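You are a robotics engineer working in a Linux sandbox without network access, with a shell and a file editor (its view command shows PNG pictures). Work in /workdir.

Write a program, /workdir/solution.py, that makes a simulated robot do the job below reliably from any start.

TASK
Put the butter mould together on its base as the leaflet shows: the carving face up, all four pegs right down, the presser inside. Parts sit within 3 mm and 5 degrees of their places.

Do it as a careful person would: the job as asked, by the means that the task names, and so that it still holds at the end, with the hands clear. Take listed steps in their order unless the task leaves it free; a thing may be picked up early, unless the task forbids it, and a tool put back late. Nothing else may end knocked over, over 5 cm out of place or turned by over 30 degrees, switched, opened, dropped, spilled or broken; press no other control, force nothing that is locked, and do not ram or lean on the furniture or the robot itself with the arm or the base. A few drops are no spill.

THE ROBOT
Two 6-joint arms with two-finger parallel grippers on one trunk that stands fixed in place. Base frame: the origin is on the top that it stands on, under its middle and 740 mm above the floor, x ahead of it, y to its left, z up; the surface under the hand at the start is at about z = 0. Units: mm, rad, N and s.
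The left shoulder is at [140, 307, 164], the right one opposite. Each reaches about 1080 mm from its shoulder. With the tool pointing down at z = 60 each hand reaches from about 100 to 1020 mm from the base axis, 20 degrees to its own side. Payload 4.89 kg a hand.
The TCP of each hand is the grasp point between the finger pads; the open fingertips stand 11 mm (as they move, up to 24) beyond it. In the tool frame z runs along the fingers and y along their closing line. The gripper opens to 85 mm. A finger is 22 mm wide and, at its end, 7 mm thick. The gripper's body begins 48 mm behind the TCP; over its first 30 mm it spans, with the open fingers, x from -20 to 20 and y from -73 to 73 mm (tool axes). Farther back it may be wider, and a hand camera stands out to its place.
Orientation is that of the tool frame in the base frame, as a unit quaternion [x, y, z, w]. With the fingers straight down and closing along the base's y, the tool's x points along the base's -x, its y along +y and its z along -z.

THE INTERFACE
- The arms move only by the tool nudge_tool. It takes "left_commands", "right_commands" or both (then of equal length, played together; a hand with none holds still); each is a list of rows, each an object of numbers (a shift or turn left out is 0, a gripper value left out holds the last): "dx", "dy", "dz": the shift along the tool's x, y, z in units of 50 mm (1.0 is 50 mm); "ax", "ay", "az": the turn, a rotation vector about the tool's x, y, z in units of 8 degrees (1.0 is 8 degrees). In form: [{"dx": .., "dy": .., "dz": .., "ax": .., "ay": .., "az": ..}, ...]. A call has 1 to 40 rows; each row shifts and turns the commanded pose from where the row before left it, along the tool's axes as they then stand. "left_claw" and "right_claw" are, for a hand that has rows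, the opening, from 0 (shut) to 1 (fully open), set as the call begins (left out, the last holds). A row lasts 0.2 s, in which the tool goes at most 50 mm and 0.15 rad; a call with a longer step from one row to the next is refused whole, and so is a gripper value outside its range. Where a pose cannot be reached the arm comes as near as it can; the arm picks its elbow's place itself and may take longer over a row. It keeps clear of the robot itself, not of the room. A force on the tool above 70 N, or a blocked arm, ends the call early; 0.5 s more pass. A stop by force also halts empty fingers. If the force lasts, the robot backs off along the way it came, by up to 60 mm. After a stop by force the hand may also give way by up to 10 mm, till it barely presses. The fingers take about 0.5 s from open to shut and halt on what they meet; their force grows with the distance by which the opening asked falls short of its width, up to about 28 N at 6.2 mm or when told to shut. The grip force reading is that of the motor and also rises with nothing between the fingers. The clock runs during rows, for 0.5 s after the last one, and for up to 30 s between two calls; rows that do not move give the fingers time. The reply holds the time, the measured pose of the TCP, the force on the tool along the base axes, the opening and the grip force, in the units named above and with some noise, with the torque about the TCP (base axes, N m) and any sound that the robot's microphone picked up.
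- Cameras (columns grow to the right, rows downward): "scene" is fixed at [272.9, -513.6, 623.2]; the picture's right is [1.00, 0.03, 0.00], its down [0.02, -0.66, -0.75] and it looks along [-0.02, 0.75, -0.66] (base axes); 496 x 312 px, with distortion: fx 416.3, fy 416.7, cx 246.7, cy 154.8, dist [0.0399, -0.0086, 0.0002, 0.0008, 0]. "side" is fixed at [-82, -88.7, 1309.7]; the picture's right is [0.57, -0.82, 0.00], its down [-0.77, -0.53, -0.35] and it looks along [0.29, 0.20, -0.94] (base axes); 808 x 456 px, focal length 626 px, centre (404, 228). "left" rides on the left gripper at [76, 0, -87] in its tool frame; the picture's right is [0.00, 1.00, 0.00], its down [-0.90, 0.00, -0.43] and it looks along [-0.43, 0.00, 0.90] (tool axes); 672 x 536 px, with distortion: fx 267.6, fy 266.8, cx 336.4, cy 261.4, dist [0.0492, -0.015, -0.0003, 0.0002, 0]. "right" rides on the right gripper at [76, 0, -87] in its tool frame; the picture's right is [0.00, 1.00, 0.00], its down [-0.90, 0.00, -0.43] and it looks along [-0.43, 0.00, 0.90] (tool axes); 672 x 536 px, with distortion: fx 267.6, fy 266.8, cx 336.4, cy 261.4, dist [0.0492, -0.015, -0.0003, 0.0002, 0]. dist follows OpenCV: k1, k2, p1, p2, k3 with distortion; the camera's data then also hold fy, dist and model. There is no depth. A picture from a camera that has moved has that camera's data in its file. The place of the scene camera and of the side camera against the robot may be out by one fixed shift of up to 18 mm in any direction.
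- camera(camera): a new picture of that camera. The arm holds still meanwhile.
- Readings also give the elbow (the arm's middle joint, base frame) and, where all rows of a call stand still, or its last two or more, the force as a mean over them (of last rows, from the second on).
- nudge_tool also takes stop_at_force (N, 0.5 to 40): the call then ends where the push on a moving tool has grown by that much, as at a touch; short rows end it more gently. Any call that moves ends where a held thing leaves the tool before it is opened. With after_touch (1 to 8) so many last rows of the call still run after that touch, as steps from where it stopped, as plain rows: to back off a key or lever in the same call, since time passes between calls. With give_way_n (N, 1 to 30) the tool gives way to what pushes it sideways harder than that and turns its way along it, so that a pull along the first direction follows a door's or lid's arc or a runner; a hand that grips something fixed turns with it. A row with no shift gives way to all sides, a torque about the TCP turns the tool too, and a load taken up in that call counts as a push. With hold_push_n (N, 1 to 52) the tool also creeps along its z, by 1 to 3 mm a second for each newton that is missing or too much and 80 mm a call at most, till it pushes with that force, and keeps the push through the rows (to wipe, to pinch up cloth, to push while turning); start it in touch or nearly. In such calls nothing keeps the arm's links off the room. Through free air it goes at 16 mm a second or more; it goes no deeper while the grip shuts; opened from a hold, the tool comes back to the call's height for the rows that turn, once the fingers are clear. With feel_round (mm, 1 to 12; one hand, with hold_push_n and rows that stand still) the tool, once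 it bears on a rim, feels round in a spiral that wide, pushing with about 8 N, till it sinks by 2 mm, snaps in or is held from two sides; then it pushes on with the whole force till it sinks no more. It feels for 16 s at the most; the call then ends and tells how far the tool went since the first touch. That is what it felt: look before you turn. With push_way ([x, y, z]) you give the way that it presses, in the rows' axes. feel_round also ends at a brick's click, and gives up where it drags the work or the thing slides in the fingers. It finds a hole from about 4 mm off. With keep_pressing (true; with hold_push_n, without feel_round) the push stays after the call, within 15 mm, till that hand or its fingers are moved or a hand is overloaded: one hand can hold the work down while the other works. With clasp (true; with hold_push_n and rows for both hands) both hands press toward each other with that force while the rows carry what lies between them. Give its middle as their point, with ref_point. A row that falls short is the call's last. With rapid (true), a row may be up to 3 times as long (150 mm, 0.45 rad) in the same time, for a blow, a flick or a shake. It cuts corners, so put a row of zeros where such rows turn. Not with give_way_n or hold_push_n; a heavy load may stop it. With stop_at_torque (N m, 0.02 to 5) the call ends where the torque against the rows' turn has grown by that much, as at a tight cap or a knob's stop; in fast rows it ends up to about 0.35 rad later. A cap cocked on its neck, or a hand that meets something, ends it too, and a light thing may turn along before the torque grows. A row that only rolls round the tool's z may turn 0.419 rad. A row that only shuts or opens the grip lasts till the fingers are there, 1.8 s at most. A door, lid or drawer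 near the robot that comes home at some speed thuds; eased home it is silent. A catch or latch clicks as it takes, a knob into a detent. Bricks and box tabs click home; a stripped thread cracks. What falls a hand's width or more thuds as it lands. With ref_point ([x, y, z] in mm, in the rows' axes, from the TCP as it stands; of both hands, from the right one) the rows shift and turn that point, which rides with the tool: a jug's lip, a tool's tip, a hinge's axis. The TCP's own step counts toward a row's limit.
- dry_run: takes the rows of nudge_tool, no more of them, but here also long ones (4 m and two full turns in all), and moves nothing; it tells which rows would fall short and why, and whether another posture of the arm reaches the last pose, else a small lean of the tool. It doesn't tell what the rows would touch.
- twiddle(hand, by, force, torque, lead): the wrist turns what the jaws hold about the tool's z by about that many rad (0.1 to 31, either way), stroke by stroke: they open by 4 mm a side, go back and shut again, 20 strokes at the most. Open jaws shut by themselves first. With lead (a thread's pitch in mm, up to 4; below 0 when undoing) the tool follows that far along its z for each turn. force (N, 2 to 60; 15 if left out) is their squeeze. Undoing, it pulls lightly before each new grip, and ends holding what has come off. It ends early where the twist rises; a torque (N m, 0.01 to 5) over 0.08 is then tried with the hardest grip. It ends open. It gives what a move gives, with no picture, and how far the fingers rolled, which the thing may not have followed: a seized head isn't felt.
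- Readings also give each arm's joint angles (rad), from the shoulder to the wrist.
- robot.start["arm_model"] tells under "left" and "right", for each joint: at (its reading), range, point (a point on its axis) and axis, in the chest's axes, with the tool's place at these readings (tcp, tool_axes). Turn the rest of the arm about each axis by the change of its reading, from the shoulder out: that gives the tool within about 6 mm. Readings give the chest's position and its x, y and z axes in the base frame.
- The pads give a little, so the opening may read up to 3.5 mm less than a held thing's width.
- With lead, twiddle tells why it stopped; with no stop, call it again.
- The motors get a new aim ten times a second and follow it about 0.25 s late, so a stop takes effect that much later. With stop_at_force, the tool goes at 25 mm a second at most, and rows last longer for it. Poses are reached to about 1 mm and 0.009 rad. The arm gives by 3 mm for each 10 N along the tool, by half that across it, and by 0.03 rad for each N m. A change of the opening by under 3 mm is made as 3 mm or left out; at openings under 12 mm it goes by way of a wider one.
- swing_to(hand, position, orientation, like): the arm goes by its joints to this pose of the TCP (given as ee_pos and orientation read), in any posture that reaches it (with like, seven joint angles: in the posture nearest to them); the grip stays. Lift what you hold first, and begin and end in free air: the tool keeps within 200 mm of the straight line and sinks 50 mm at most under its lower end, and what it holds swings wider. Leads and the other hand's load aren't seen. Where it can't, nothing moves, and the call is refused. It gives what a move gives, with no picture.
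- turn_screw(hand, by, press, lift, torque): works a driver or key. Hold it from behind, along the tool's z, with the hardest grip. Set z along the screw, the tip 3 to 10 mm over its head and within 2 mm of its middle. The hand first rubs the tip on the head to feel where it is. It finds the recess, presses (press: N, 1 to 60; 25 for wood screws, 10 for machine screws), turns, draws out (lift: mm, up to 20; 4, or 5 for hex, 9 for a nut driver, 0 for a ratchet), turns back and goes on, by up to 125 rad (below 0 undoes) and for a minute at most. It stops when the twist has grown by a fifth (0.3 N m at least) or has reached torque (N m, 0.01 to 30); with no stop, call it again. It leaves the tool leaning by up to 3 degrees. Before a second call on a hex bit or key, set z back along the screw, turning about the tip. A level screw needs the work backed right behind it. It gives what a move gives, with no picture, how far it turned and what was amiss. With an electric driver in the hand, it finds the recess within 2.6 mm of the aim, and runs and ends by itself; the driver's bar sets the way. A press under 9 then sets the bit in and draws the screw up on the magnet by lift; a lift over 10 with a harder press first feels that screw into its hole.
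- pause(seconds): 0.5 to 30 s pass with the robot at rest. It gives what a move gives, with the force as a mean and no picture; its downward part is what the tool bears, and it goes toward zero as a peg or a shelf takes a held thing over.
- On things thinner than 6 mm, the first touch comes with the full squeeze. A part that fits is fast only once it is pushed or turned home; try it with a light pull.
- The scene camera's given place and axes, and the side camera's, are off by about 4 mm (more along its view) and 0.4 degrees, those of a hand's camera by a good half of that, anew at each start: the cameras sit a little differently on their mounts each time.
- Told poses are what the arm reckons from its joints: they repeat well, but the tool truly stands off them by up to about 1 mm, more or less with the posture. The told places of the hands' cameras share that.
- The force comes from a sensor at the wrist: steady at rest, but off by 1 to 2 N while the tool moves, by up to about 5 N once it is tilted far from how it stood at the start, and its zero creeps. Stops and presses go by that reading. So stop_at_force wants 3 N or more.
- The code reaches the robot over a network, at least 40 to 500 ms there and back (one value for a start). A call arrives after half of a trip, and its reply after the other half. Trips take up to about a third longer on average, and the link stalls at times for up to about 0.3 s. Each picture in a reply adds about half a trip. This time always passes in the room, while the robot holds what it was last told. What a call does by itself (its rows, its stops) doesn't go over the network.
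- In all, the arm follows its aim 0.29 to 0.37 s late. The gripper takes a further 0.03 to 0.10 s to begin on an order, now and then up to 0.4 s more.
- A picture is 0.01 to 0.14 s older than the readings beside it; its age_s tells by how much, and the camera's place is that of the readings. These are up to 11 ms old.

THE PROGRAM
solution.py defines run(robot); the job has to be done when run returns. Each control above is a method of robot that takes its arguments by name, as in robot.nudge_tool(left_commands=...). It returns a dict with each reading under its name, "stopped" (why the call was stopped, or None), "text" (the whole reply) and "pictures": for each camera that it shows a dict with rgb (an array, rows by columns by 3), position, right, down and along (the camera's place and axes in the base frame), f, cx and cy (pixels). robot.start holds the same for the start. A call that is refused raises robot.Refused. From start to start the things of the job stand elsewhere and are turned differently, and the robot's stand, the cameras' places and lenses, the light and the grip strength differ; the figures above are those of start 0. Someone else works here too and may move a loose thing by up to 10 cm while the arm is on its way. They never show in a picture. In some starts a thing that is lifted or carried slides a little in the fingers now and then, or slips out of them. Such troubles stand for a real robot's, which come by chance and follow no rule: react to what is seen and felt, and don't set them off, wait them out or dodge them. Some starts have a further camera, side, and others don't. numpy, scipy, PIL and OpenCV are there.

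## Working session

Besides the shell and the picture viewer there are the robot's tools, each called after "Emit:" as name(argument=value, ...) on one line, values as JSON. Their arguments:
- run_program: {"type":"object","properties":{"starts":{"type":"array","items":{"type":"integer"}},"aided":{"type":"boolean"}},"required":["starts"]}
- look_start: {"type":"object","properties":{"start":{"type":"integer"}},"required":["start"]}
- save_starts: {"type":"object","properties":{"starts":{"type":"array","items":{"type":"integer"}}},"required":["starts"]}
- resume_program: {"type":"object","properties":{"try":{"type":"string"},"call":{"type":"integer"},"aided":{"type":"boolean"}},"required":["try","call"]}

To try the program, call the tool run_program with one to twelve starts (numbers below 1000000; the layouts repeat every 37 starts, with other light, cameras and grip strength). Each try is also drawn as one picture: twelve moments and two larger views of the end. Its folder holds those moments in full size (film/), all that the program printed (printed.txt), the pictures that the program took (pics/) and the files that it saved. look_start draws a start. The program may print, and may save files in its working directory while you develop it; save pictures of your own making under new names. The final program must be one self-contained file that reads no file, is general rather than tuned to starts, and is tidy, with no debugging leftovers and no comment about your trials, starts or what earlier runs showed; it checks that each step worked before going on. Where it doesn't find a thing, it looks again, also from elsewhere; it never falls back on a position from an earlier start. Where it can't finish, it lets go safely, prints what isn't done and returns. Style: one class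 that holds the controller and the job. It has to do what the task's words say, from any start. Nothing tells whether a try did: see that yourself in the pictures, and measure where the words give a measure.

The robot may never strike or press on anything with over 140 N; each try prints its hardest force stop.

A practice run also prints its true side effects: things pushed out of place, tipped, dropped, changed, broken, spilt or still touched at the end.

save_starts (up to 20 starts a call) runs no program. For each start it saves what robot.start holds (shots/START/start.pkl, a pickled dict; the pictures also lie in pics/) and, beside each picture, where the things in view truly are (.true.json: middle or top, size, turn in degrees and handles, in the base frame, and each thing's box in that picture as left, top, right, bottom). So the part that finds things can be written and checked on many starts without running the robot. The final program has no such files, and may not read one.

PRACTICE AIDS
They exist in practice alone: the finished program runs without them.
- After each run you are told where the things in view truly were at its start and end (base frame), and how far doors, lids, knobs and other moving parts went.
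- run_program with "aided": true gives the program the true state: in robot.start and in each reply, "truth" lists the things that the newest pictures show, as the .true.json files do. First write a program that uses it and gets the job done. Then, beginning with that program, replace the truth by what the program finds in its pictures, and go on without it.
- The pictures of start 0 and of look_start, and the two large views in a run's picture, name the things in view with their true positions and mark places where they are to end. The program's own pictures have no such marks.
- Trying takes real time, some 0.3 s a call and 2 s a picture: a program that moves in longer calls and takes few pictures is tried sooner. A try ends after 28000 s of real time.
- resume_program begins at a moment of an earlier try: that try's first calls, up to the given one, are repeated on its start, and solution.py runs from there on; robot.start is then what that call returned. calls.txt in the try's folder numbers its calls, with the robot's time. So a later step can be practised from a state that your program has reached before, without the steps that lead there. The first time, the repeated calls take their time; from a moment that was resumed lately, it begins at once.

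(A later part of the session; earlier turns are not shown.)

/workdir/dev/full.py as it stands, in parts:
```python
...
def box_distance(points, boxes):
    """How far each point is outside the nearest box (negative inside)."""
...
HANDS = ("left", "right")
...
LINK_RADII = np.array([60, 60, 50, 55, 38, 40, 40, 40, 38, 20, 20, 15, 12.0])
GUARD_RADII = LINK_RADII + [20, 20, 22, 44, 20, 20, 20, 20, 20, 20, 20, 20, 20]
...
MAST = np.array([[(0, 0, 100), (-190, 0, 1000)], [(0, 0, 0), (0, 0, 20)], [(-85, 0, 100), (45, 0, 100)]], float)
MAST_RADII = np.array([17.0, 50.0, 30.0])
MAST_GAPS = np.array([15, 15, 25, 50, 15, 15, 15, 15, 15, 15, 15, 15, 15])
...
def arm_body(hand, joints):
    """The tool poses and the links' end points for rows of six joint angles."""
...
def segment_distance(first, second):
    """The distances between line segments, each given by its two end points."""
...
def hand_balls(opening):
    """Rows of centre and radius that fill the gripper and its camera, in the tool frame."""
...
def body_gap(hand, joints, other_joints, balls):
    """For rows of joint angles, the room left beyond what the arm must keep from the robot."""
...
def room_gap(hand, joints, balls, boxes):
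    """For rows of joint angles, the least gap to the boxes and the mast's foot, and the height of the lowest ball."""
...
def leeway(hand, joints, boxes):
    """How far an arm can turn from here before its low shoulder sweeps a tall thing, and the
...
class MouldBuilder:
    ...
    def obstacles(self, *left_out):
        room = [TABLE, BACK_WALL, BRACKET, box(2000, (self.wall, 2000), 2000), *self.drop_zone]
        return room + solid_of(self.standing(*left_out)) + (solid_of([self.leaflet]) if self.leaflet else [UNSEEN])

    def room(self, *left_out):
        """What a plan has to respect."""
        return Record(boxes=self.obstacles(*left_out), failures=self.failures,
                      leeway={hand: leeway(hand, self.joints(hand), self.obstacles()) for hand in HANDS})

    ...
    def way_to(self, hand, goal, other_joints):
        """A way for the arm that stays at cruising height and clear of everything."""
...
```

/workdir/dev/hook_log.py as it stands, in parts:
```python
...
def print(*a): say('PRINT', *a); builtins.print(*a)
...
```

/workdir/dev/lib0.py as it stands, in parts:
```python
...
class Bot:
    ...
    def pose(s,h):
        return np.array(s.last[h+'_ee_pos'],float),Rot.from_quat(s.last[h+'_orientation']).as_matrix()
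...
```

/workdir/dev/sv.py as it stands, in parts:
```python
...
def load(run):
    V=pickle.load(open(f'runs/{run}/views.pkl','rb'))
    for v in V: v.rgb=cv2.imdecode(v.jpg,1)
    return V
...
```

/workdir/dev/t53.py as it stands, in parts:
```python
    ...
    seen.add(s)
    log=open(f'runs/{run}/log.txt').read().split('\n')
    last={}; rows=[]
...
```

```bash
cd /workdir && cat src/c_arms.py; cat dev/t58.py
```

```text
# ---------------------------------------------------------------------------------------------
# The arms: kinematics and a body of capsules. The left arm is the mirror image of the right.

HANDS = ("left", "right")
OTHER = {"left": "right", "right": "left"}
MIRROR = {"left": np.array([1.0, -1.0, 1.0]), "right": np.ones(3)}
SHOULDER = np.array([60.0, -420.0, 164.0])
UPPER_ARM, FOREARM, SIDE_STEP, WRIST_STEP, TOOL_LENGTH = 425.0, 392.0, 134.0, 100.0, 242.0
JOINT_LOW = np.array([-2.9, -1.5, 0.3, -1.0, 0.5, -3.0])
JOINT_HIGH = np.array([2.9, 1.9, 2.8, 3.6, 2.6, 3.0])
JOINT_LEVER = np.array([800.0, 800.0, 550.0, 350.0, 300.0, 130.0])
FULL_OPENING = 85.0

LINK_RADII = np.array([60, 60, 50, 55, 38, 40, 40, 40, 38, 20, 20, 15, 12.0])
GUARD_RADII = LINK_RADII + [20, 20, 22, 44, 20, 20, 20, 20, 20, 20, 20, 20, 20]
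COLUMN, SHOULDER_LINK, UPPER_LINK, FORE_LINK, WRIST_LINKS, HAND_LINKS = 0, 1, 2, 4, (5, 6, 7), range(8, 13)
HAND_CAPSULES = np.array([[(0, 0, -140), (0, 0, -85)], [(80, -5, -98), (80, 5, -98)],
                          [(0, -55, -60), (0, 55, -60)], [(0, -58, -25), (0, 58, -25)],
                          [(0, -45, 5), (0, 45, 5)]], float)
MAST = np.array([[(0, 0, 100), (-190, 0, 1000)], [(0, 0, 0), (0, 0, 20)], [(-85, 0, 100), (45, 0, 100)]], float)
MAST_RADII = np.array([17.0, 50.0, 30.0])
MAST_GAPS = np.array([15, 15, 25, 50, 15, 15, 15, 15, 15, 15, 15, 15, 15])
BRACKET = box((-114, 76), 31, (88, 113))
OWN_PAIRS = np.array(
    [(a, b, 45) for a in WRIST_LINKS for b in (COLUMN, SHOULDER_LINK, UPPER_LINK)]
    + [(a, b, 35) for a in HAND_LINKS for b in (COLUMN, SHOULDER_LINK, UPPER_LINK)]
    + [(a, FORE_LINK, 15) for a in HAND_LINKS])
PARKS = grid((-0.8, -1.57, 0.0, -2.2, -2.8, 0.8, 1.6, 2.4), [-0.3], [0.65], [0.35], [np.pi / 2], [0])
TRAVEL_GAP = 15.0


def arm_body(hand, joints):
    """The tool poses and the links' end points for rows of six joint angles."""
    turn, lift, bend, wrist, swing, roll = np.atleast_2d(joints).T[:, :, None]
    out = np.hstack([np.cos(turn), np.sin(turn), 0 * turn])
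    side = np.cross(UP, out)
    upper = np.sin(lift) * out + np.cos(lift) * UP
    fore = np.sin(lift + bend) * out + np.cos(lift + bend) * UP
    step = np.cos(lift + bend - wrist) * out - np.sin(lift + bend - wrist) * UP
    z = np.cos(swing) * side + np.sin(swing) * np.cross(side, step)
    x = -np.cos(roll) * step - np.sin(roll) * np.cross(z, step)
    foot = SHOULDER + 0 * out
    elbow = foot + UPPER_ARM * upper
    first = elbow + FOREARM * fore
    second = first + SIDE_STEP * side
    third = second + WRIST_STEP * step
    links = np.array([
        (foot - 160 * UP, foot + 20 * UP), (foot + 38 * side, foot + 158 * side),
        (foot + 138 * side - 40 * upper, foot + 138 * side + 400 * upper), (elbow + 27 * side, elbow + 147 * side),
        (elbow + 7 * side + 10 * fore, first + 7 * side), (first - 13 * side, first + 127 * side),
        (second - 10 * step, second + 110 * step), (third - 20 * z, third + 100 * z)])
    mirror = MIRROR[hand]
    tools = np.tile(np.eye(4), (len(x), 1, 1))
    tools[:, :3] = np.stack([x * mirror, np.cross(z * mirror, x * mirror), z * mirror,
                             (third + TOOL_LENGTH * z) * mirror], axis=2)
    hand_links = ride(tools, HAND_CAPSULES.reshape(-1, 3)).reshape(len(x), -1, 2, 3)
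    return tools, np.concatenate([links.transpose(2, 0, 1, 3) * mirror, hand_links], axis=1)


def ride(tools, points):
    """Points of the tool frame in the base frame, for each of many tool poses."""
    return points @ tools[:, :3, :3].transpose(0, 2, 1) + tools[:, None, :3, 3]


def solve_arm(hand, pose):
    """The elbow-up joint angles for a tool pose; not numbers where it is out of reach."""
    x, z, place = (pose[:3, i] * MIRROR[hand] for i in (0, 2, 3))
    wrist = place - TOOL_LENGTH * z - SHOULDER
    reach = norm(wrist[:2])
    if reach < SIDE_STEP + 15:
        return np.full(6, np.nan)
    turn = np.arctan2(wrist[1], wrist[0]) - np.arcsin(SIDE_STEP / reach)
    turn = (turn + np.pi) % (2 * np.pi) - np.pi
    out = np.array([np.cos(turn), np.sin(turn), 0])
    side = np.cross(UP, out)
    step = np.cross(z, side)
    step /= max(norm(step), 1e-9)
    ahead, above = (wrist - WRIST_STEP * step) @ np.c_[out, UP]
    cosine = (ahead ** 2 + above ** 2 - UPPER_ARM ** 2 - FOREARM ** 2) / (2 * UPPER_ARM * FOREARM)
    if abs(cosine) > 1:
        return np.full(6, np.nan)
    bend = np.arccos(cosine)
    lift = np.arctan2(ahead, above) - np.arctan2(FOREARM * np.sin(bend), UPPER_ARM + FOREARM * cosine)
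    return np.array([turn, lift, bend, lift + bend - np.arctan2(-step[2], step @ out),
                     np.arccos(z @ side), np.arctan2(np.cross(x, step) @ z, -x @ step)])


def segment_distance(first, second):
    """The distances between line segments, each given by its two end points."""
    u, v = first[..., 1, :] - first[..., 0, :], second[..., 1, :] - second[..., 0, :]
    w = first[..., 0, :] - second[..., 0, :]
    uu, uv, vv, uw, vw = ((a * b).sum(-1) for a, b in ((u, u), (u, v), (v, v), (u, w), (v, w)))
    s = np.clip((uv * vw - vv * uw) / np.maximum(uu * vv - uv * uv, 1e-6), 0, 1)
    t = np.clip((uv * s + vw) / np.maximum(vv, 1e-6), 0, 1)
    s = np.clip((uv * t - uw) / np.maximum(uu, 1e-6), 0, 1)
    return norm(w + s[..., None] * u - t[..., None] * v, axis=-1)


def capsule_gap(first, first_radii, second, second_radii):
    """For each of many sets of capsules, the least gap to one fixed set."""
    distances = segment_distance(first[:, :, None], second[None, None])
    return (distances - first_radii[:, None] - second_radii).min((1, 2))


def tip_reach(opening):
    """How far the fingertips stand beyond the TCP."""
    return np.sqrt(57.5 ** 2 - (opening / 2 - 5.5) ** 2) - 33


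def hand_balls(opening):
    """Rows of centre and radius that fill the gripper and its camera, in the tool frame."""
    tip, face = tip_reach(opening), opening / 2
    finger = np.vstack([
        grid((-8, 0, 8), [face + 3.5], [tip - 3.5], [3.5]),
        grid((-5, 5), [face + 6.5], tip - np.array([12, 22, 32]), [6.5]),
        grid((-6, 6), [face + 18], [tip - 46], [14]),
        grid((-5, 5), (32, 52), (-58, -80), [16])])
    body = [(0, 0, -70, 24), (0, 0, -110, 40), (76, 0, -98, 24), (50, 0, -105, 22), (-38, 0, -100, 20)]
    return np.vstack([finger, finger * [1, -1, 1, 1], body])


def body_gap(hand, joints, other_joints, balls):
    """For rows of joint angles, the room left beyond what the arm must keep from the robot."""
    joints = np.atleast_2d(joints)
    tools, links = arm_body(hand, joints)
    other = arm_body(OTHER[hand], other_joints)[1][0]
    a, b, keep = OWN_PAIRS.T
    own = (segment_distance(links[:, a], links[:, b]) - LINK_RADII[a] - LINK_RADII[b] - keep).min(1)
    centres = np.repeat(ride(tools, balls[:, :3])[:, :, None], 2, axis=2)
    near = [COLUMN, SHOULDER_LINK, UPPER_LINK]
    carried = segment_distance(centres[:, :, None], links[:, None, near]) - LINK_RADII[near] - balls[:, 3:]
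    lift, bend, wrist = joints[:, 1:4].T
    ahead = UPPER_ARM * np.sin(lift) + FOREARM * np.sin(lift + bend) + WRIST_STEP * np.cos(lift + bend - wrist)
    return np.min([
        own, carried.min((1, 2)) - 5, ahead - 65,
        capsule_gap(links[:, 1:], GUARD_RADII[1:], other, GUARD_RADII),
        capsule_gap(links, LINK_RADII + MAST_GAPS, MAST[:1], MAST_RADII[:1]),
        capsule_gap(centres, balls[:, 3], np.vstack([MAST[:1], other]), np.r_[MAST_RADII[:1], LINK_RADII]) - 5,
        500 * np.minimum(joints - JOINT_LOW, JOINT_HIGH - joints).min(1)], axis=0)


def room_gap(hand, joints, balls, boxes):
    """For rows of joint angles, the least gap to the boxes and the mast's foot, and the height of the lowest ball."""
    tools, links = arm_body(hand, joints)
    arm = slice(SHOULDER_LINK, HAND_LINKS[0])
    shares = np.linspace(0, 1, 8)[:, None]
    spine = links[:, arm, :1] * (1 - shares) + links[:, arm, 1:] * shares
    centres = ride(tools, balls[:, :3])
    arm_gap = (box_distance(spine, boxes).min(2) - LINK_RADII[arm]).min(1)
    hand_gap = (box_distance(centres, boxes) - balls[:, 3]).min(1)
    foot_gap = (norm(centres - np.clip(centres, *MAST[1]), axis=2) - MAST_RADII[1] - balls[:, 3]).min(1)
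    return np.min([arm_gap, hand_gap, foot_gap], axis=0), (centres[..., 2] - balls[:, 3]).min(1)


def joint_line(start, goal, step=25.0):
    count = int(np.abs(goal - start) @ JOINT_LEVER / step) + 2
    return np.linspace(start, goal, count)


def find_way(start, goal, spare):
    """Joint waypoints from start to goal along which spare(joints) stays positive, or None.

    An end that is tight already may be left or reached by a way that gets no tighter."""
    ends = np.array([start, goal])
    slack = np.minimum(spare(ends) - 1, 0)

    def is_open(a, b):
        joints = joint_line(a, b)
        away = np.abs(joints[:, None] - ends) @ JOINT_LEVER
        return np.all(spare(joints) >= (slack * (away < 300)).min(1))

    if is_open(start, goal):
        return [start, goal]
    random = np.random.default_rng(0)
    vias = start + random.uniform(-0.2, 1.2, (300, 1)) * (goal - start)
    vias[:, 0] += random.normal(0, 0.3, len(vias))
    vias[:, 1:3] += random.normal(-0.15, 0.35, (len(vias), 2))
    vias[:, 3], vias[:, 4] = vias[:, 1] + vias[:, 2], np.pi / 2
    nodes = np.vstack([ends, vias[spare(vias) > 10][:60]])
    lengths = np.abs(nodes[:, None] - nodes) @ JOINT_LEVER + 150
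    checked = set()
    for _ in range(150):
        distance, before = dijkstra(lengths, indices=0, return_predecessors=True)
        if np.isinf(distance[1]):
            break
        chain = [1]
        while chain[0]:
            chain.insert(0, before[chain[0]])
        for a, b in zip(chain, chain[1:]):
            if (a, b) not in checked and not is_open(nodes[a], nodes[b]):
                lengths[a, b] = lengths[b, a] = np.inf
                break
            checked.add((a, b))
        else:
            return list(nodes[chain])
    return None


def rows_along(start, poses):
    """The rows of nudge_tool that lead from one tool pose through the others.
    They are rounded to steps that the robot can play, and each makes up for the rounding of the last."""
    rows = []
    for pose in poses:
        step = inv(start) @ pose
        shift, turn = np.round(step[:3, 3], 1), np.round(turn_of(step), 3)
        start = start @ make_pose(shift, turn)
        values = np.r_[shift / 50, np.degrees(turn) / 8]
        rows.append(dict(zip(("dx", "dy", "dz", "ax", "ay", "az"), map(float, values))))
    return rows
import sys; sys.path[:0]=['.','dev']
from full import *
import pickle
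np.set_printoptions(suppress=True,precision=2,linewidth=200)
S=pickle.load(open('runs/041_start131/stocks.pkl','rb')); V=pickle.load(open('runs/041_start131/views.pkl','rb'))
s=S[1]; m=MouldBuilder.__new__(MouldBuilder); m.things=s.things; m.leaflet=s.leaflet; m.load={h:None for h in HANDS}; m.wall=899; m.drop_zone=[]; m.failures={h:[] for h in HANDS}
m.base=m.things[0]
m.joints=lambda h: V[11].joints[h]
part=[t for t in s.things if t.kind=='plate'][0]
p=m.plan_move(part,part.pose,m.free_seats('plate')); print(p.hand)
T=reach_path(part.pose@p.grasp.tool)[-1]; print(T)
names='column shoulder upper elbow fore w1 w2 w3 h0 cam h2 h3 h4'.split()
for pos in (T[:3,3],(209.1,432.7,164.2),(218,438,152.5)):
    U=T.copy(); U[:3,3]=pos; J=solve_arm('right',U); print(pos,J,[round(float(body_gap('right',J,q,hand_balls(85))[0])) for q in PARKS])
    L=arm_body('right',J)[1][0]; O=arm_body('left',PARKS[2])[1][0]
    D=segment_distance(L[:,None],O[None])-LINK_RADII[:,None]-LINK_RADII
    for k in np.argsort(D.ravel())[:5]: print('   ',names[k//13],names[k%13],D.ravel()[k].round(), (D+LINK_RADII[:,None]+LINK_RADII-GUARD_RADII[:,None]-GUARD_RADII).ravel()[k].round())
    print('   mast',(segment_distance(L[:,None],MAST[None])-LINK_RADII[:,None]-MAST_RADII).T.round())
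    print('   bracket',[(box_distance(np.linspace(*l,20),[BRACKET]).min()-r).round() for l,r in zip(L,LINK_RADII)])
print('----')
for i in range(6):
    p=m.plan_move(part,part.pose,m.free_seats('plate')); T=part.pose@p.grasp.tool
    J=np.array([solve_arm(p.hand,t) for t in reach_path(T)]); L=arm_body(p.hand,J)[1]
    print(p.hand,T[:3,3],T[:3,0],round(np.degrees(tilt(T))),'elbow-mast',(segment_distance(L[:,3],MAST[0][None])-55-17).round())
    m.failures[p.hand].append(T)
```

```bash
cd /workdir && cat > dev/t59.py <<'E'
import sys; sys.path[:0]=['.','dev']
from full import *
import pickle
np.set_printoptions(suppress=True,precision=2,linewidth=200)
S=pickle.load(open('runs/043_start145/stocks.pkl','rb')); V=pickle.load(open('runs/043_start145/views.pkl','rb'))
s=S[-1]; m=MouldBuilder.__new__(MouldBuilder); m.things=s.things; m.leaflet=s.leaflet; m.load={h:None for h in HANDS}; m.wall=899; m.drop_zone=[]; m.failures={h:[] for h in HANDS}; m.caution=0
m.base=m.things[0]
names='column shoulder upper elbow fore w1 w2 w3 h0 cam h2 h3 h4'.split()
for n in (73,74,87):
    J=V[n].joints; m.joints=lambda h: J[h]; m.opening=lambda h: 70
    print(n,J)
    b=hand_balls(70)
    print('body',body_gap('right',J['right'],J['left'],b),'room',room_gap('right',J['right'],b,m.obstacles()))
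    L=arm_body('right',J['right'])[1][0]; O=arm_body('left',J['left'])[1][0]
    D=segment_distance(L[:,None],O[None])-GUARD_RADII[:,None]-GUARD_RADII
    for k in np.argsort(D.ravel())[:3]: print('   ',names[k//13],names[k%13],D.ravel()[k].round())
    print('   mast',(segment_distance(L[:,None],MAST[None])-LINK_RADII[:,None]-MAST_RADII).T.round()[0]-MAST_GAPS)
    print('   room',[(box_distance(np.linspace(*l,20),m.obstacles()).min()-r).round() for l,r in zip(L,LINK_RADII)])
    lw=m.room().leeway['right']; print(lw.low,lw.high,lw.parks[:,0])
    print([m.way_to('right',p,J['left']) is not None for p in lw.parks])
for t in s.things: print(t.kind, t.pose[:3,3])
print(s.leaflet.pose)
E
python dev/t59.py
```

```text
73 {'left': array([ 0.8 , -0.3 ,  0.65,  0.35,  1.57,  0.01]), 'right': array([ 1.12,  1.07,  0.51,  1.06,  1.82, -0.4 ])}
body [23.43] room (array([52.36]), array([96.02]))
    h2 column 109.0
    h3 column 121.0
    h2 shoulder 122.0
   mast [332. 265.  51.  23. 211. 389. 379. 412. 385. 368. 353. 339. 338.]
   room [np.float64(-56.0), np.float64(104.0), np.float64(95.0), np.float64(202.0), np.float64(254.0), np.float64(245.0), np.float64(223.0), np.float64(167.0), np.float64(117.0), np.float64(172.0), np.float64(109.0), np.float64(79.0), np.float64(53.0)]
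-6.0 6.0 [-0.8  -1.57  0.   -2.2  -2.8   0.8   1.6   2.4 ]
[True, True, True, True, True, True, True, True]
74 {'left': array([ 0.46,  0.17,  1.43,  1.6 ,  1.57, -1.64]), 'right': array([ 1.13,  1.27,  0.02,  0.77,  1.81, -0.39])}
body [-140.5] room (array([88.73]), array([127.13]))
    w2 fore 57.0
    fore h3 59.0
    w1 fore 60.0
   mast [332. 267.  34.  16. 199. 407. 397. 430. 403. 385. 372. 357. 354.]
   room [np.float64(-56.0), np.float64(104.0), np.float64(102.0), np.float64(124.0), np.float64(183.0), np.float64(244.0), np.float64(252.0), np.float64(187.0), np.float64(153.0), np.float64(205.0), np.float64(145.0), np.float64(116.0), np.float64(89.0)]
-6.0 6.0 [-0.8  -1.57  0.   -2.2  -2.8   0.8   1.6   2.4 ]
[False, False, False, False, False, False, False, False]
87 {'left': array([ 0.  , -0.3 ,  0.65,  0.35,  1.57, -0.  ]), 'right': array([ 1.13,  1.27,  0.02,  0.78,  1.81, -0.39])}
body [-139.5] room (array([88.14]), array([126.38]))
    h3 shoulder 80.0
    h2 shoulder 80.0
    h3 upper 83.0
   mast [332. 267.  34.  16. 199. 407. 397. 430. 403. 385. 372. 357. 354.]
   room [np.float64(-56.0), np.float64(104.0), np.float64(102.0), np.float64(124.0), np.float64(183.0), np.float64(244.0), np.float64(251.0), np.float64(186.0), np.float64(153.0), np.float64(204.0), np.float64(145.0), np.float64(115.0), np.float64(88.0)]
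-6.0 6.0 [-0.8  -1.57  0.   -2.2  -2.8   0.8   1.6   2.4 ]
[False, False, False, False, False, False, False, False]
base [315.   180.44  -0.  ]
peg block [352.47 -36.46   0.57]
presser [ 327.19 -285.47   -1.63]
plate [315.21 179.91  18.24]
side board [307.25 523.48   0.17]
side board [109.64 264.86  -0.34]
end board [315.23 250.25  40.22]
end board [315.95 117.35  22.12]
peg [367.48 -17.27   7.74]
peg [305.08 -94.99   8.  ]
peg [336.5  -55.73   8.24]
peg [399.36  21.79   8.22]
[[ -0.05   1.     0.   542.2 ]
 [ -1.    -0.05  -0.   197.6 ]
 [ -0.     0.     1.     0.  ]
 [  0.     0.     0.     1.  ]]
```

```bash
cd /workdir && grep -H "TRACE" runs/03[89]*/log.txt runs/04[0-3]*/log.txt | grep -v "\[ *-\?0\. \+-\?0\. \+-\?0\. \+-\?0\. \+-\?0\. \+-\?0\.\]" | sed 's/runs\///; s/\/log.txt: *TRACE//' | cut -c1-120; grep -H "^TAKE" runs/03[89]*/log.txt runs/04[0-3]*/log.txt | grep "end board w59\|board w55" | sed 's/runs\///; s/\/log.txt//' 
```

```text
038_start104 peg a0.14->0.84 n147 [ 51.24  -0.47  -1.02  -0.26 -37.86  -0.02]
038_start104 peg a0.35->0.85 n90 [ 21.64   0.12  22.76   0.06 -13.84  -0.09]
038_start107 plate a0.02->0.74 n95 [ 21.35  -0.06   1.53   0.   -51.7    0.07]
038_start107 plate a0.36->0.84 n96 [-5.72 -0.18  1.3  -0.51 -1.61 -0.06]
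038_start107 plate a0.47->0.89 n145 [ 4.73 -0.01 -0.03  0.11 -1.58 -0.25]
038_start109 plate a0.14->0.87 n158 [ 11.7   -0.88 -11.54  -1.24 -33.39   0.16]
038_start109 side board a0.57->0.95 n130 [ 5.73 -0.45 -7.28 -0.03 -7.42  0.5 ]
039_start107 plate a0.01->0.70 n86 [ 12.96   0.03   8.62   0.18 -47.75   0.04]
039_start107 plate a0.34->0.82 n95 [-1.09 -0.06 -5.94 -0.41 -5.89 -0.05]
039_start107 plate a0.46->0.93 n144 [-2.74  0.41  2.55  0.16  2.19 -0.28]
039_start109 plate a0.30->0.86 n163 [  4.83  -0.45  -8.08  -0.66 -15.29   0.45]
039_start109 plate a0.45->0.84 n162 [-0.06  0.84 -2.59  0.16 -3.45 -0.84]
039_start109 plate a0.33->0.82 n161 [ 0.75  0.29 -2.53  0.11 -3.63 -0.31]
039_start109 presser a0.58->0.80 n156 [-2.51 -1.19  5.23 -1.13  2.37  0.15]
039_start109 presser a0.30->0.88 n61 [-0.4   1.37 -3.08  4.64 -1.25 -0.9 ]
039_start113 side board a0.59->0.88 n128 [ 3.64  0.16 -4.8  -0.03 -5.23 -0.17]
039_start114 side board a0.65->0.90 n125 [ 2.21 -0.   -2.95  0.01 -2.74 -0.  ]
039_start115 end board a0.57->0.71 n133 [ -0.1  -15.68  19.98 -17.5    0.03   0.05]
039_start115 end board a0.21->0.68 n100 [  0.     3.8  -19.27   2.14   0.03   0.13]
039_start115 side board a0.50->0.91 n129 [ 1.34 -0.03 -2.5   0.02 -1.    0.17]
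039_start115 peg a0.48->0.78 n100 [ 1.92  0.68 -0.85  0.38 -1.    0.03]
040_start112 presser a0.44->0.81 n125 [-0.53 -0.92 -0.69 -0.9   1.31  2.89]
040_start113 plate a0.43->0.85 n146 [-3.12  0.    1.6  -0.   12.31  0.23]
040_start113 presser a0.54->0.61 n124 [  7.18 -21.17   3.89 -15.06  -4.65  -1.31]
040_start113 presser a0.18->0.92 n150 [-7.65 21.63  1.74 17.05  5.03  1.76]
040_start116 end board a0.33->0.81 n108 [-0.93 -0.05 -2.15 -0.06 -0.12 -0.08]
040_start120 side board a0.66->0.86 n126 [ 2.9  -0.24 -3.93 -0.03 -3.84  0.2 ]
041_start135 plate a0.49->0.79 n141 [-0.41 -0.1   0.52  0.02  2.78 -0.12]
043_start131 plate a0.21->0.83 n175 [-16.24  -0.33 -22.4   -0.46  42.63  -0.09]
043_start140 side board a0.63->0.92 n128 [ 2.03 -0.19 -2.74  0.01 -3.68  0.24]
043_start140 side board a0.76->0.87 n130 [ 0.71  0.02 -1.15 -0.03 -1.62 -0.09]
043_start144 plate a0.17->0.93 n93 [  7.24  -0.07  -4.5   -0.3  -35.9    0.  ]
043_start144 plate a0.62->0.95 n95 [-4.17  0.05  0.01  0.06 -0.22  0.04]
043_start144 end board a0.58->0.92 n86 [-0.03 -4.3   0.09 -5.39  0.07  0.08]
043_start144 presser a0.35->0.78 n136 [-0.31 -3.91  0.55 -3.4   0.   -5.8 ]
043_start145 end board a0.58->0.66 n101 [  0.08 -12.33   0.34 -12.91  -0.13  -0.31]
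043_start145 end board a0.38->0.72 n102 [ 0.05  3.48 -0.63  3.53 -0.03  0.01]
043_start146 plate a0.14->0.76 n85 [ 17.45  -0.02   1.3   -0.25 -44.53   0.  ]
043_start146 plate a0.33->0.65 n158 [-12.64  -0.95 -32.27  -0.42   4.24  -0.22]
043_start146 presser a0.59->0.80 n173 [-2.28 -1.79  4.41  0.42 -1.49 -0.3 ]
043_start147 side board a0.67->0.94 n125 [ 1.8   0.16 -2.69 -0.03 -2.9  -0.19]
043_start147 side board a0.66->0.94 n124 [ 2.62 -0.17 -3.38  0.13 -3.37  0.33]
038_start109:TAKE left end board w59 c12.0 tilt45
039_start115:TAKE right end board w59 c19.5 tilt45
039_start115:TAKE left end board w59 c12.0 tilt45
040_start112:TAKE left end board w59 c34.5 tilt45
040_start112:TAKE right side board w55 c31.0 tilt90
040_start122:TAKE left end board w59 c12.0 tilt90
040_start122:TAKE left end board w59 c12.0 tilt90
040_start125:TAKE right side board w55 c31.0 tilt90
043_start140:TAKE right end board w59 c12.0 tilt90
043_start140:TAKE left end board w59 c27.0 tilt45
043_start140:TAKE right end board w59 c27.0 tilt45
043_start140:TAKE left end board w59 c27.0 tilt45
043_start140:TAKE right end board w59 c27.0 tilt45
043_start140:TAKE left end board w59 c27.0 tilt45
043_start141:TAKE left side board w55 c31.0 tilt90
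043_start144:TAKE left end board w59 c19.5 tilt105
043_start145:TAKE right end board w59 c27.0 tilt45
043_start145:TAKE left end board w59 c12.0 tilt45
043_start145:TAKE left end board w59 c19.5 tilt45
043_start146:TAKE left side board w55 c31.0 tilt90
```

```bash
cd /workdir && cat src/d_vision.py
```

```text
# ---------------------------------------------------------------------------------------------
# Pictures of the hand cameras

CAMERA_MOUNT = np.array([[0, -0.9032, -0.4292, 75.6], [1, 0, 0, 0], [0, -0.4292, 0.9032, -87.1], [0, 0, 0, 1]])


def project(view, points):
    """The pixels of points given in the camera's frame."""
    depth = np.maximum(points[..., 2], 1.0)
    x, y = np.clip(points[..., 0] / depth, -1.7, 1.7), np.clip(points[..., 1] / depth, -1.4, 1.4)
    k1, k2, p1, p2, k3 = view.dist
    square = np.minimum(x * x + y * y, 3.0)
    gain = 1 + square * (k1 + square * (k2 + square * k3))
    return view.centre + view.focal * np.stack([x * gain + 2 * p1 * x * y + p2 * (square + 2 * x * x),
                                                y * gain + 2 * p2 * x * y + p1 * (square + 2 * y * y)], -1)


def pixels_of(view, points):
    return project(view, carry(inv(view.camera), points))


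def sample(image, pixels, smoothing=cv2.INTER_LINEAR):
    """The image's values at a two-dimensional array of pixels; zero outside of it."""
    return cv2.remap(image, pixels.astype(np.float32), None, smoothing)


def unblocked(view, distance=np.inf):
    """An image that is 1 where neither the picture's border nor the robot, up to this distance, is in the way."""
    balls = hand_balls(view.opening)
    groups = [np.c_[carry(view.tool, balls[:, :3]), balls[:, 3] + 1][balls[:, 2] > -90]]
    bodies = [(MAST, MAST_RADII + 5)]
    for hand in HANDS:
        count = FORE_LINK if hand == view.hand else len(LINK_RADII)
        bodies.append((arm_body(hand, view.joints[hand])[1][0, :count], LINK_RADII[:count] + 8))
    for capsules, radii in bodies:
        for (a, b), radius in zip(capsules, radii):
            spine = np.linspace(a, b, int(2 * norm(b - a) / radius) + 2)
            groups.append(np.c_[spine, np.full(len(spine), radius)])
    balls = np.vstack(groups)
    centres = carry(inv(view.camera), balls[:, :3])
    free = np.zeros(view.rgb.shape[:2], np.float32)
    free[3:450, 3:-3] = 1
    angles = np.linspace(0, 2 * np.pi, 16, endpoint=False)[:, None]
    for centre, radius in zip(centres, balls[:, 3]):
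        if centre[2] > radius > norm(centre) - distance:
            across = np.cross(centre, (0, 1, 0))
            other = np.cross(centre, across)
            outline = centre + radius * (np.cos(angles) * across / norm(across) + np.sin(angles) * other / norm(other))
            cv2.fillConvexPoly(free, cv2.convexHull(project(view, outline).round().astype(np.int32)), 0)
    return free


def blank(view, free, points):
    """Clears that part of the image in which a convex thing with these corners stands."""
    hull = cv2.convexHull(pixels_of(view, points).round().astype(np.int32))
    cv2.fillConvexPoly(free, hull, 0)
    cv2.polylines(free, [hull], True, 0, 7)


def masked(view, free):
    return Record(**{**vars(view), "free": free})


def woodiness(view):
    """An image that goes from 0 on the grey top to 1 on wood, whatever the light's colour."""
    red, green, blue = np.log(cv2.GaussianBlur(view.image, (0, 0), 0.8) + 6).transpose(2, 0, 1)
    warmth = red - (green + blue) / 2
    spots = pixels_of(view, grid(np.arange(0, 520, 15), np.arange(-540, 541, 15), [0]))[None]
    on_top = sample(warmth, spots)[sample(view.free, spots) > 0.99]
    grey = np.percentile(on_top if len(on_top) > 50 else warmth, 30)
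    return np.clip((warmth - grey - 0.10) / 0.14, 0, 1)


def prepare(view):
    view.image = view.rgb.astype(np.float32)
    view.free = unblocked(view)
    view.wood = woodiness(view)
    view.contrast = 0.03 * np.median(view.image[:300]) + 1
    return view


def hidden(eye, points, boxes, growth):
    """Which points lie behind or inside one of the boxes, these grown by so much."""
    covered = np.zeros(len(points), bool)
    for pose, half in boxes:
        start = (eye - pose[:3, 3]) @ pose[:3, :3]
        rays = (points - eye) @ pose[:3, :3] + 1e-9
        near, far = (-half - growth - start) / rays, (half + growth - start) / rays
        enter, leave = np.minimum(near, far).max(1), np.maximum(near, far).min(1)
        covered |= (enter < leave) & (enter < 1) & (leave > 0)
    return covered


def outline(turned, eye):
    """Rows of point and direction along the outline that a turned shape shows to the eye."""
    radius, height, slope = turned.T
    cosine = (radius - np.tan(slope) * (eye[2] - height)) / max(norm(eye[:2]), 1e-3)
    shown = np.abs(cosine) < 0.995
    radius, height, slope = np.tile(turned[shown], (2, 1)).T
    angle = np.arctan2(eye[1], eye[0]) + np.outer(SIGNS, np.arccos(cosine[shown])).ravel()
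    points = np.c_[radius * np.cos(angle), radius * np.sin(angle), height]
    along = np.cross(np.c_[np.cos(angle), np.sin(angle), np.tan(slope)], eye - points)
    return np.c_[points, along / norm(along, axis=1, keepdims=True)]


def visible_edges(view, kind, pose, boxes):
    """The edge points in sight of a part at this pose: in the camera's frame, as pixels, and
    their normals in the picture."""
    shape = KINDS[kind]
    seen = inv(view.camera) @ pose
    eye = inv(seen)[:3, 3]
    edges = np.vstack([shape.edges, outline(shape.turned, eye)]) if hasattr(shape, "turned") else shape.edges
    points = carry(seen, edges[:, :3])
    if not len(points):
        return points, points[:, :2], points[:, :2]
    pixels = project(view, points)
    tangents = project(view, carry(seen, edges[:, :3] + 0.1 * edges[:, 3:])) - pixels
    lengths = norm(tangents, axis=1)
    keep = (points[:, 2] > 30) & (lengths * points[:, 2] > 0.025 * view.focal[0])
    keep &= (sample(view.free, pixels[None])[0] > 0.99) | (kind == "open fingers")
    keep[keep] = ~hidden(eye, edges[keep, :3], shape.boxes, -0.2)
    keep[keep] = ~hidden(view.camera[:3, 3], carry(pose, edges[keep, :3]), boxes, 1.0)
    return points[keep], pixels[keep], (tangents[:, ::-1] * [1, -1])[keep] / lengths[keep, None]


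def find_edges(view, pixels, normals, reach):
    """How far along its normal each pixel has an edge of the picture, and a weight from 0 to 1."""
    steps = np.arange(-reach - 2.5, reach + 2.51, 0.33)
    tangents = normals[:, ::-1] * [1, -1]
    profiles = sum(sample(view.image, (pixels + shift * tangents)[:, None] + steps[:, None] * normals[:, None],
                          cv2.INTER_CUBIC) for shift in (-1, 0, 1))
    slope = norm(gaussian_filter1d(profiles, 1.6 + reach / 5, axis=1, order=1), axis=2)
    before, middle, after = slope[:, :-2], slope[:, 1:-1], slope[:, 2:]
    steps = steps[1:-1]
    peaks = middle * (middle > before) * (middle >= after) * (np.abs(steps) <= reach) * np.exp(-(steps / reach) ** 2)
    best = np.arange(len(pixels)), peaks.argmax(1)
    bend = np.minimum(before[best] - 2 * middle[best] + after[best], -1e-6)
    offsets = steps[best[1]] + 0.165 * (before[best] - after[best]) / bend
    weights = np.clip(middle[best] / view.contrast / 3 - 0.25, 0, 1) * (peaks[best] > 0)
    return np.where(weights > 0, offsets, 0), weights


def edge_rows(view, kind, pose, pivot, boxes, reach):
    """For each edge point in sight: its offset in pixels, its weight, and how the point moves
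    with a step of the part about the pivot and with a step of the camera."""
    points, pixels, normals = visible_edges(view, kind, pose, boxes)
    if len(points) < 8:
        return np.zeros((0, 14))
    slope = np.stack([((project(view, points + step) - pixels) * normals).sum(1) * 100 for step in np.eye(3) / 100], 1)
    pivot = inv(view.camera) @ pivot
    return np.c_[(*find_edges(view, pixels, normals, reach),
                  slope @ pivot[:3, :3], np.cross(points - pivot[:3, 3], slope) @ pivot[:3, :3],
                  -slope, -np.cross(points, slope))]


STANDING = np.array([15, 15, 0.7, 0.003, 0.003, 0.15])
SEATED = np.array([2, 2, 2, 0.03, 0.03, 0.03])
STEADY = np.array([1, 1, 1, 6, 6, 6])
LEANING = np.array([15, 15, 10, 0.3, 0.3, 0.3])
MOUNT_SPREAD = np.array([3, 3, 3, 0.006, 0.006, 0.006])
COARSE, FINE, NARROW = (8, 6, 4, 3, 2, 1.5), (4, 2.5, 1.5, 1.2), (2, 1.5, 1.2)


def fit_things(views, things, others, spreads=STANDING, reaches=FINE, pivot=None, mounts=None):
    """Copies of the things, moved so that their edges fit the pictures, each with the count of its edge
    points in sight, and the number (support) and share (agreement) of them that lie on edges. The spreads
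    say how far the things may move about the pivot, else about their own middles. Where mounts are given,
    those of the cameras are fitted too."""
    count = len(things)
    steps = np.zeros((count + len(HANDS), 6))
    if mounts is not None:
        errors = [inv(CAMERA_MOUNT) @ mounts[hand] for hand in HANDS]
        steps[count:] = [np.r_[error[:3, 3], turn_of(error)] for error in errors]
    stiffness = 1 / np.square(np.r_[np.tile(spreads, count), MOUNT_SPREAD, MOUNT_SPREAD])
    pivots = [make_pose(middle(thing)) if pivot is None else pivot for thing in things]
    fitted = [Record(**vars(thing)) for thing in things]
    for reach in reaches:
        sets = []
        for index, thing in enumerate(fitted):
            boxes = solid_of([other for other in (*fitted, *others) if other is not thing])
            centre = thing.pose @ inv(things[index].pose) @ pivots[index]
            sets += [(index, view, edge_rows(view, thing.kind, thing.pose, centre, boxes, reach)) for view in views]
        if mounts is not None:
            sets += [(-1, view, edge_rows(view, "open fingers", view.tool, view.tool, [], 2 * reach))
                     for view in views if view.opening > FULL_OPENING - 1]
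        table = np.vstack([rows for _, _, rows in sets])
        owners = np.concatenate([np.full(len(rows), index) for index, _, rows in sets])
        cameras = np.concatenate([np.full(len(rows), count + HANDS.index(view.hand)) for _, view, rows in sets])
        slopes = np.zeros((len(table), len(steps), 6))
        slopes[owners >= 0, owners[owners >= 0]] = table[owners >= 0, 2:8]
        slopes[np.arange(len(table)), cameras] = table[:, 8:] * (mounts is not None)
        offsets, weights, slopes = table[:, 0], table[:, 1], slopes.reshape(len(table), steps.size)
        change = np.zeros(steps.size)
        for scale in reach * np.array([1.0, 0.6, 0.4, 0.3]):
            trust = weights / (1 + ((offsets - slopes @ change) / scale) ** 2) / max(1.0, reach / 2) ** 2
            change = np.linalg.solve(slopes.T * trust @ slopes + np.diag(stiffness),
                                     slopes.T @ (trust * offsets) - stiffness * steps.ravel())
        steps += change.reshape(-1, 6)
        agrees = (weights > 0.15) & (np.abs(offsets - slopes @ change) < 0.8)
        for index, (thing, step, centre) in enumerate(zip(fitted, steps, pivots)):
            thing.pose = centre @ make_pose(step[:3], step[3:]) @ inv(centre) @ things[index].pose
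            thing.count, thing.support = np.sum(owners == index), agrees[owners == index].sum()
            thing.agreement = thing.support / (thing.count + 5)
        if mounts is not None:
            mounts.update({hand: CAMERA_MOUNT @ make_pose(step[:3], step[3:])
                           for hand, step in zip(HANDS, steps[count:])})
            for view in views:
                view.camera = view.tool @ mounts[view.hand]
    return fitted


def fit_thing(views, kind, pose, others, **options):
    return fit_things(views, [Record(kind=kind, pose=pose)], others, **options)[0]


def evidence(fit):
    return 3 * fit.support - fit.count


def better_fit(fit, rivals):
    """The first fit, unless a rival explains clearly more of the pictures."""
    return max([fit, *rivals], key=lambda other: evidence(other) + (other is fit) * (6 + fit.count / 10))
```

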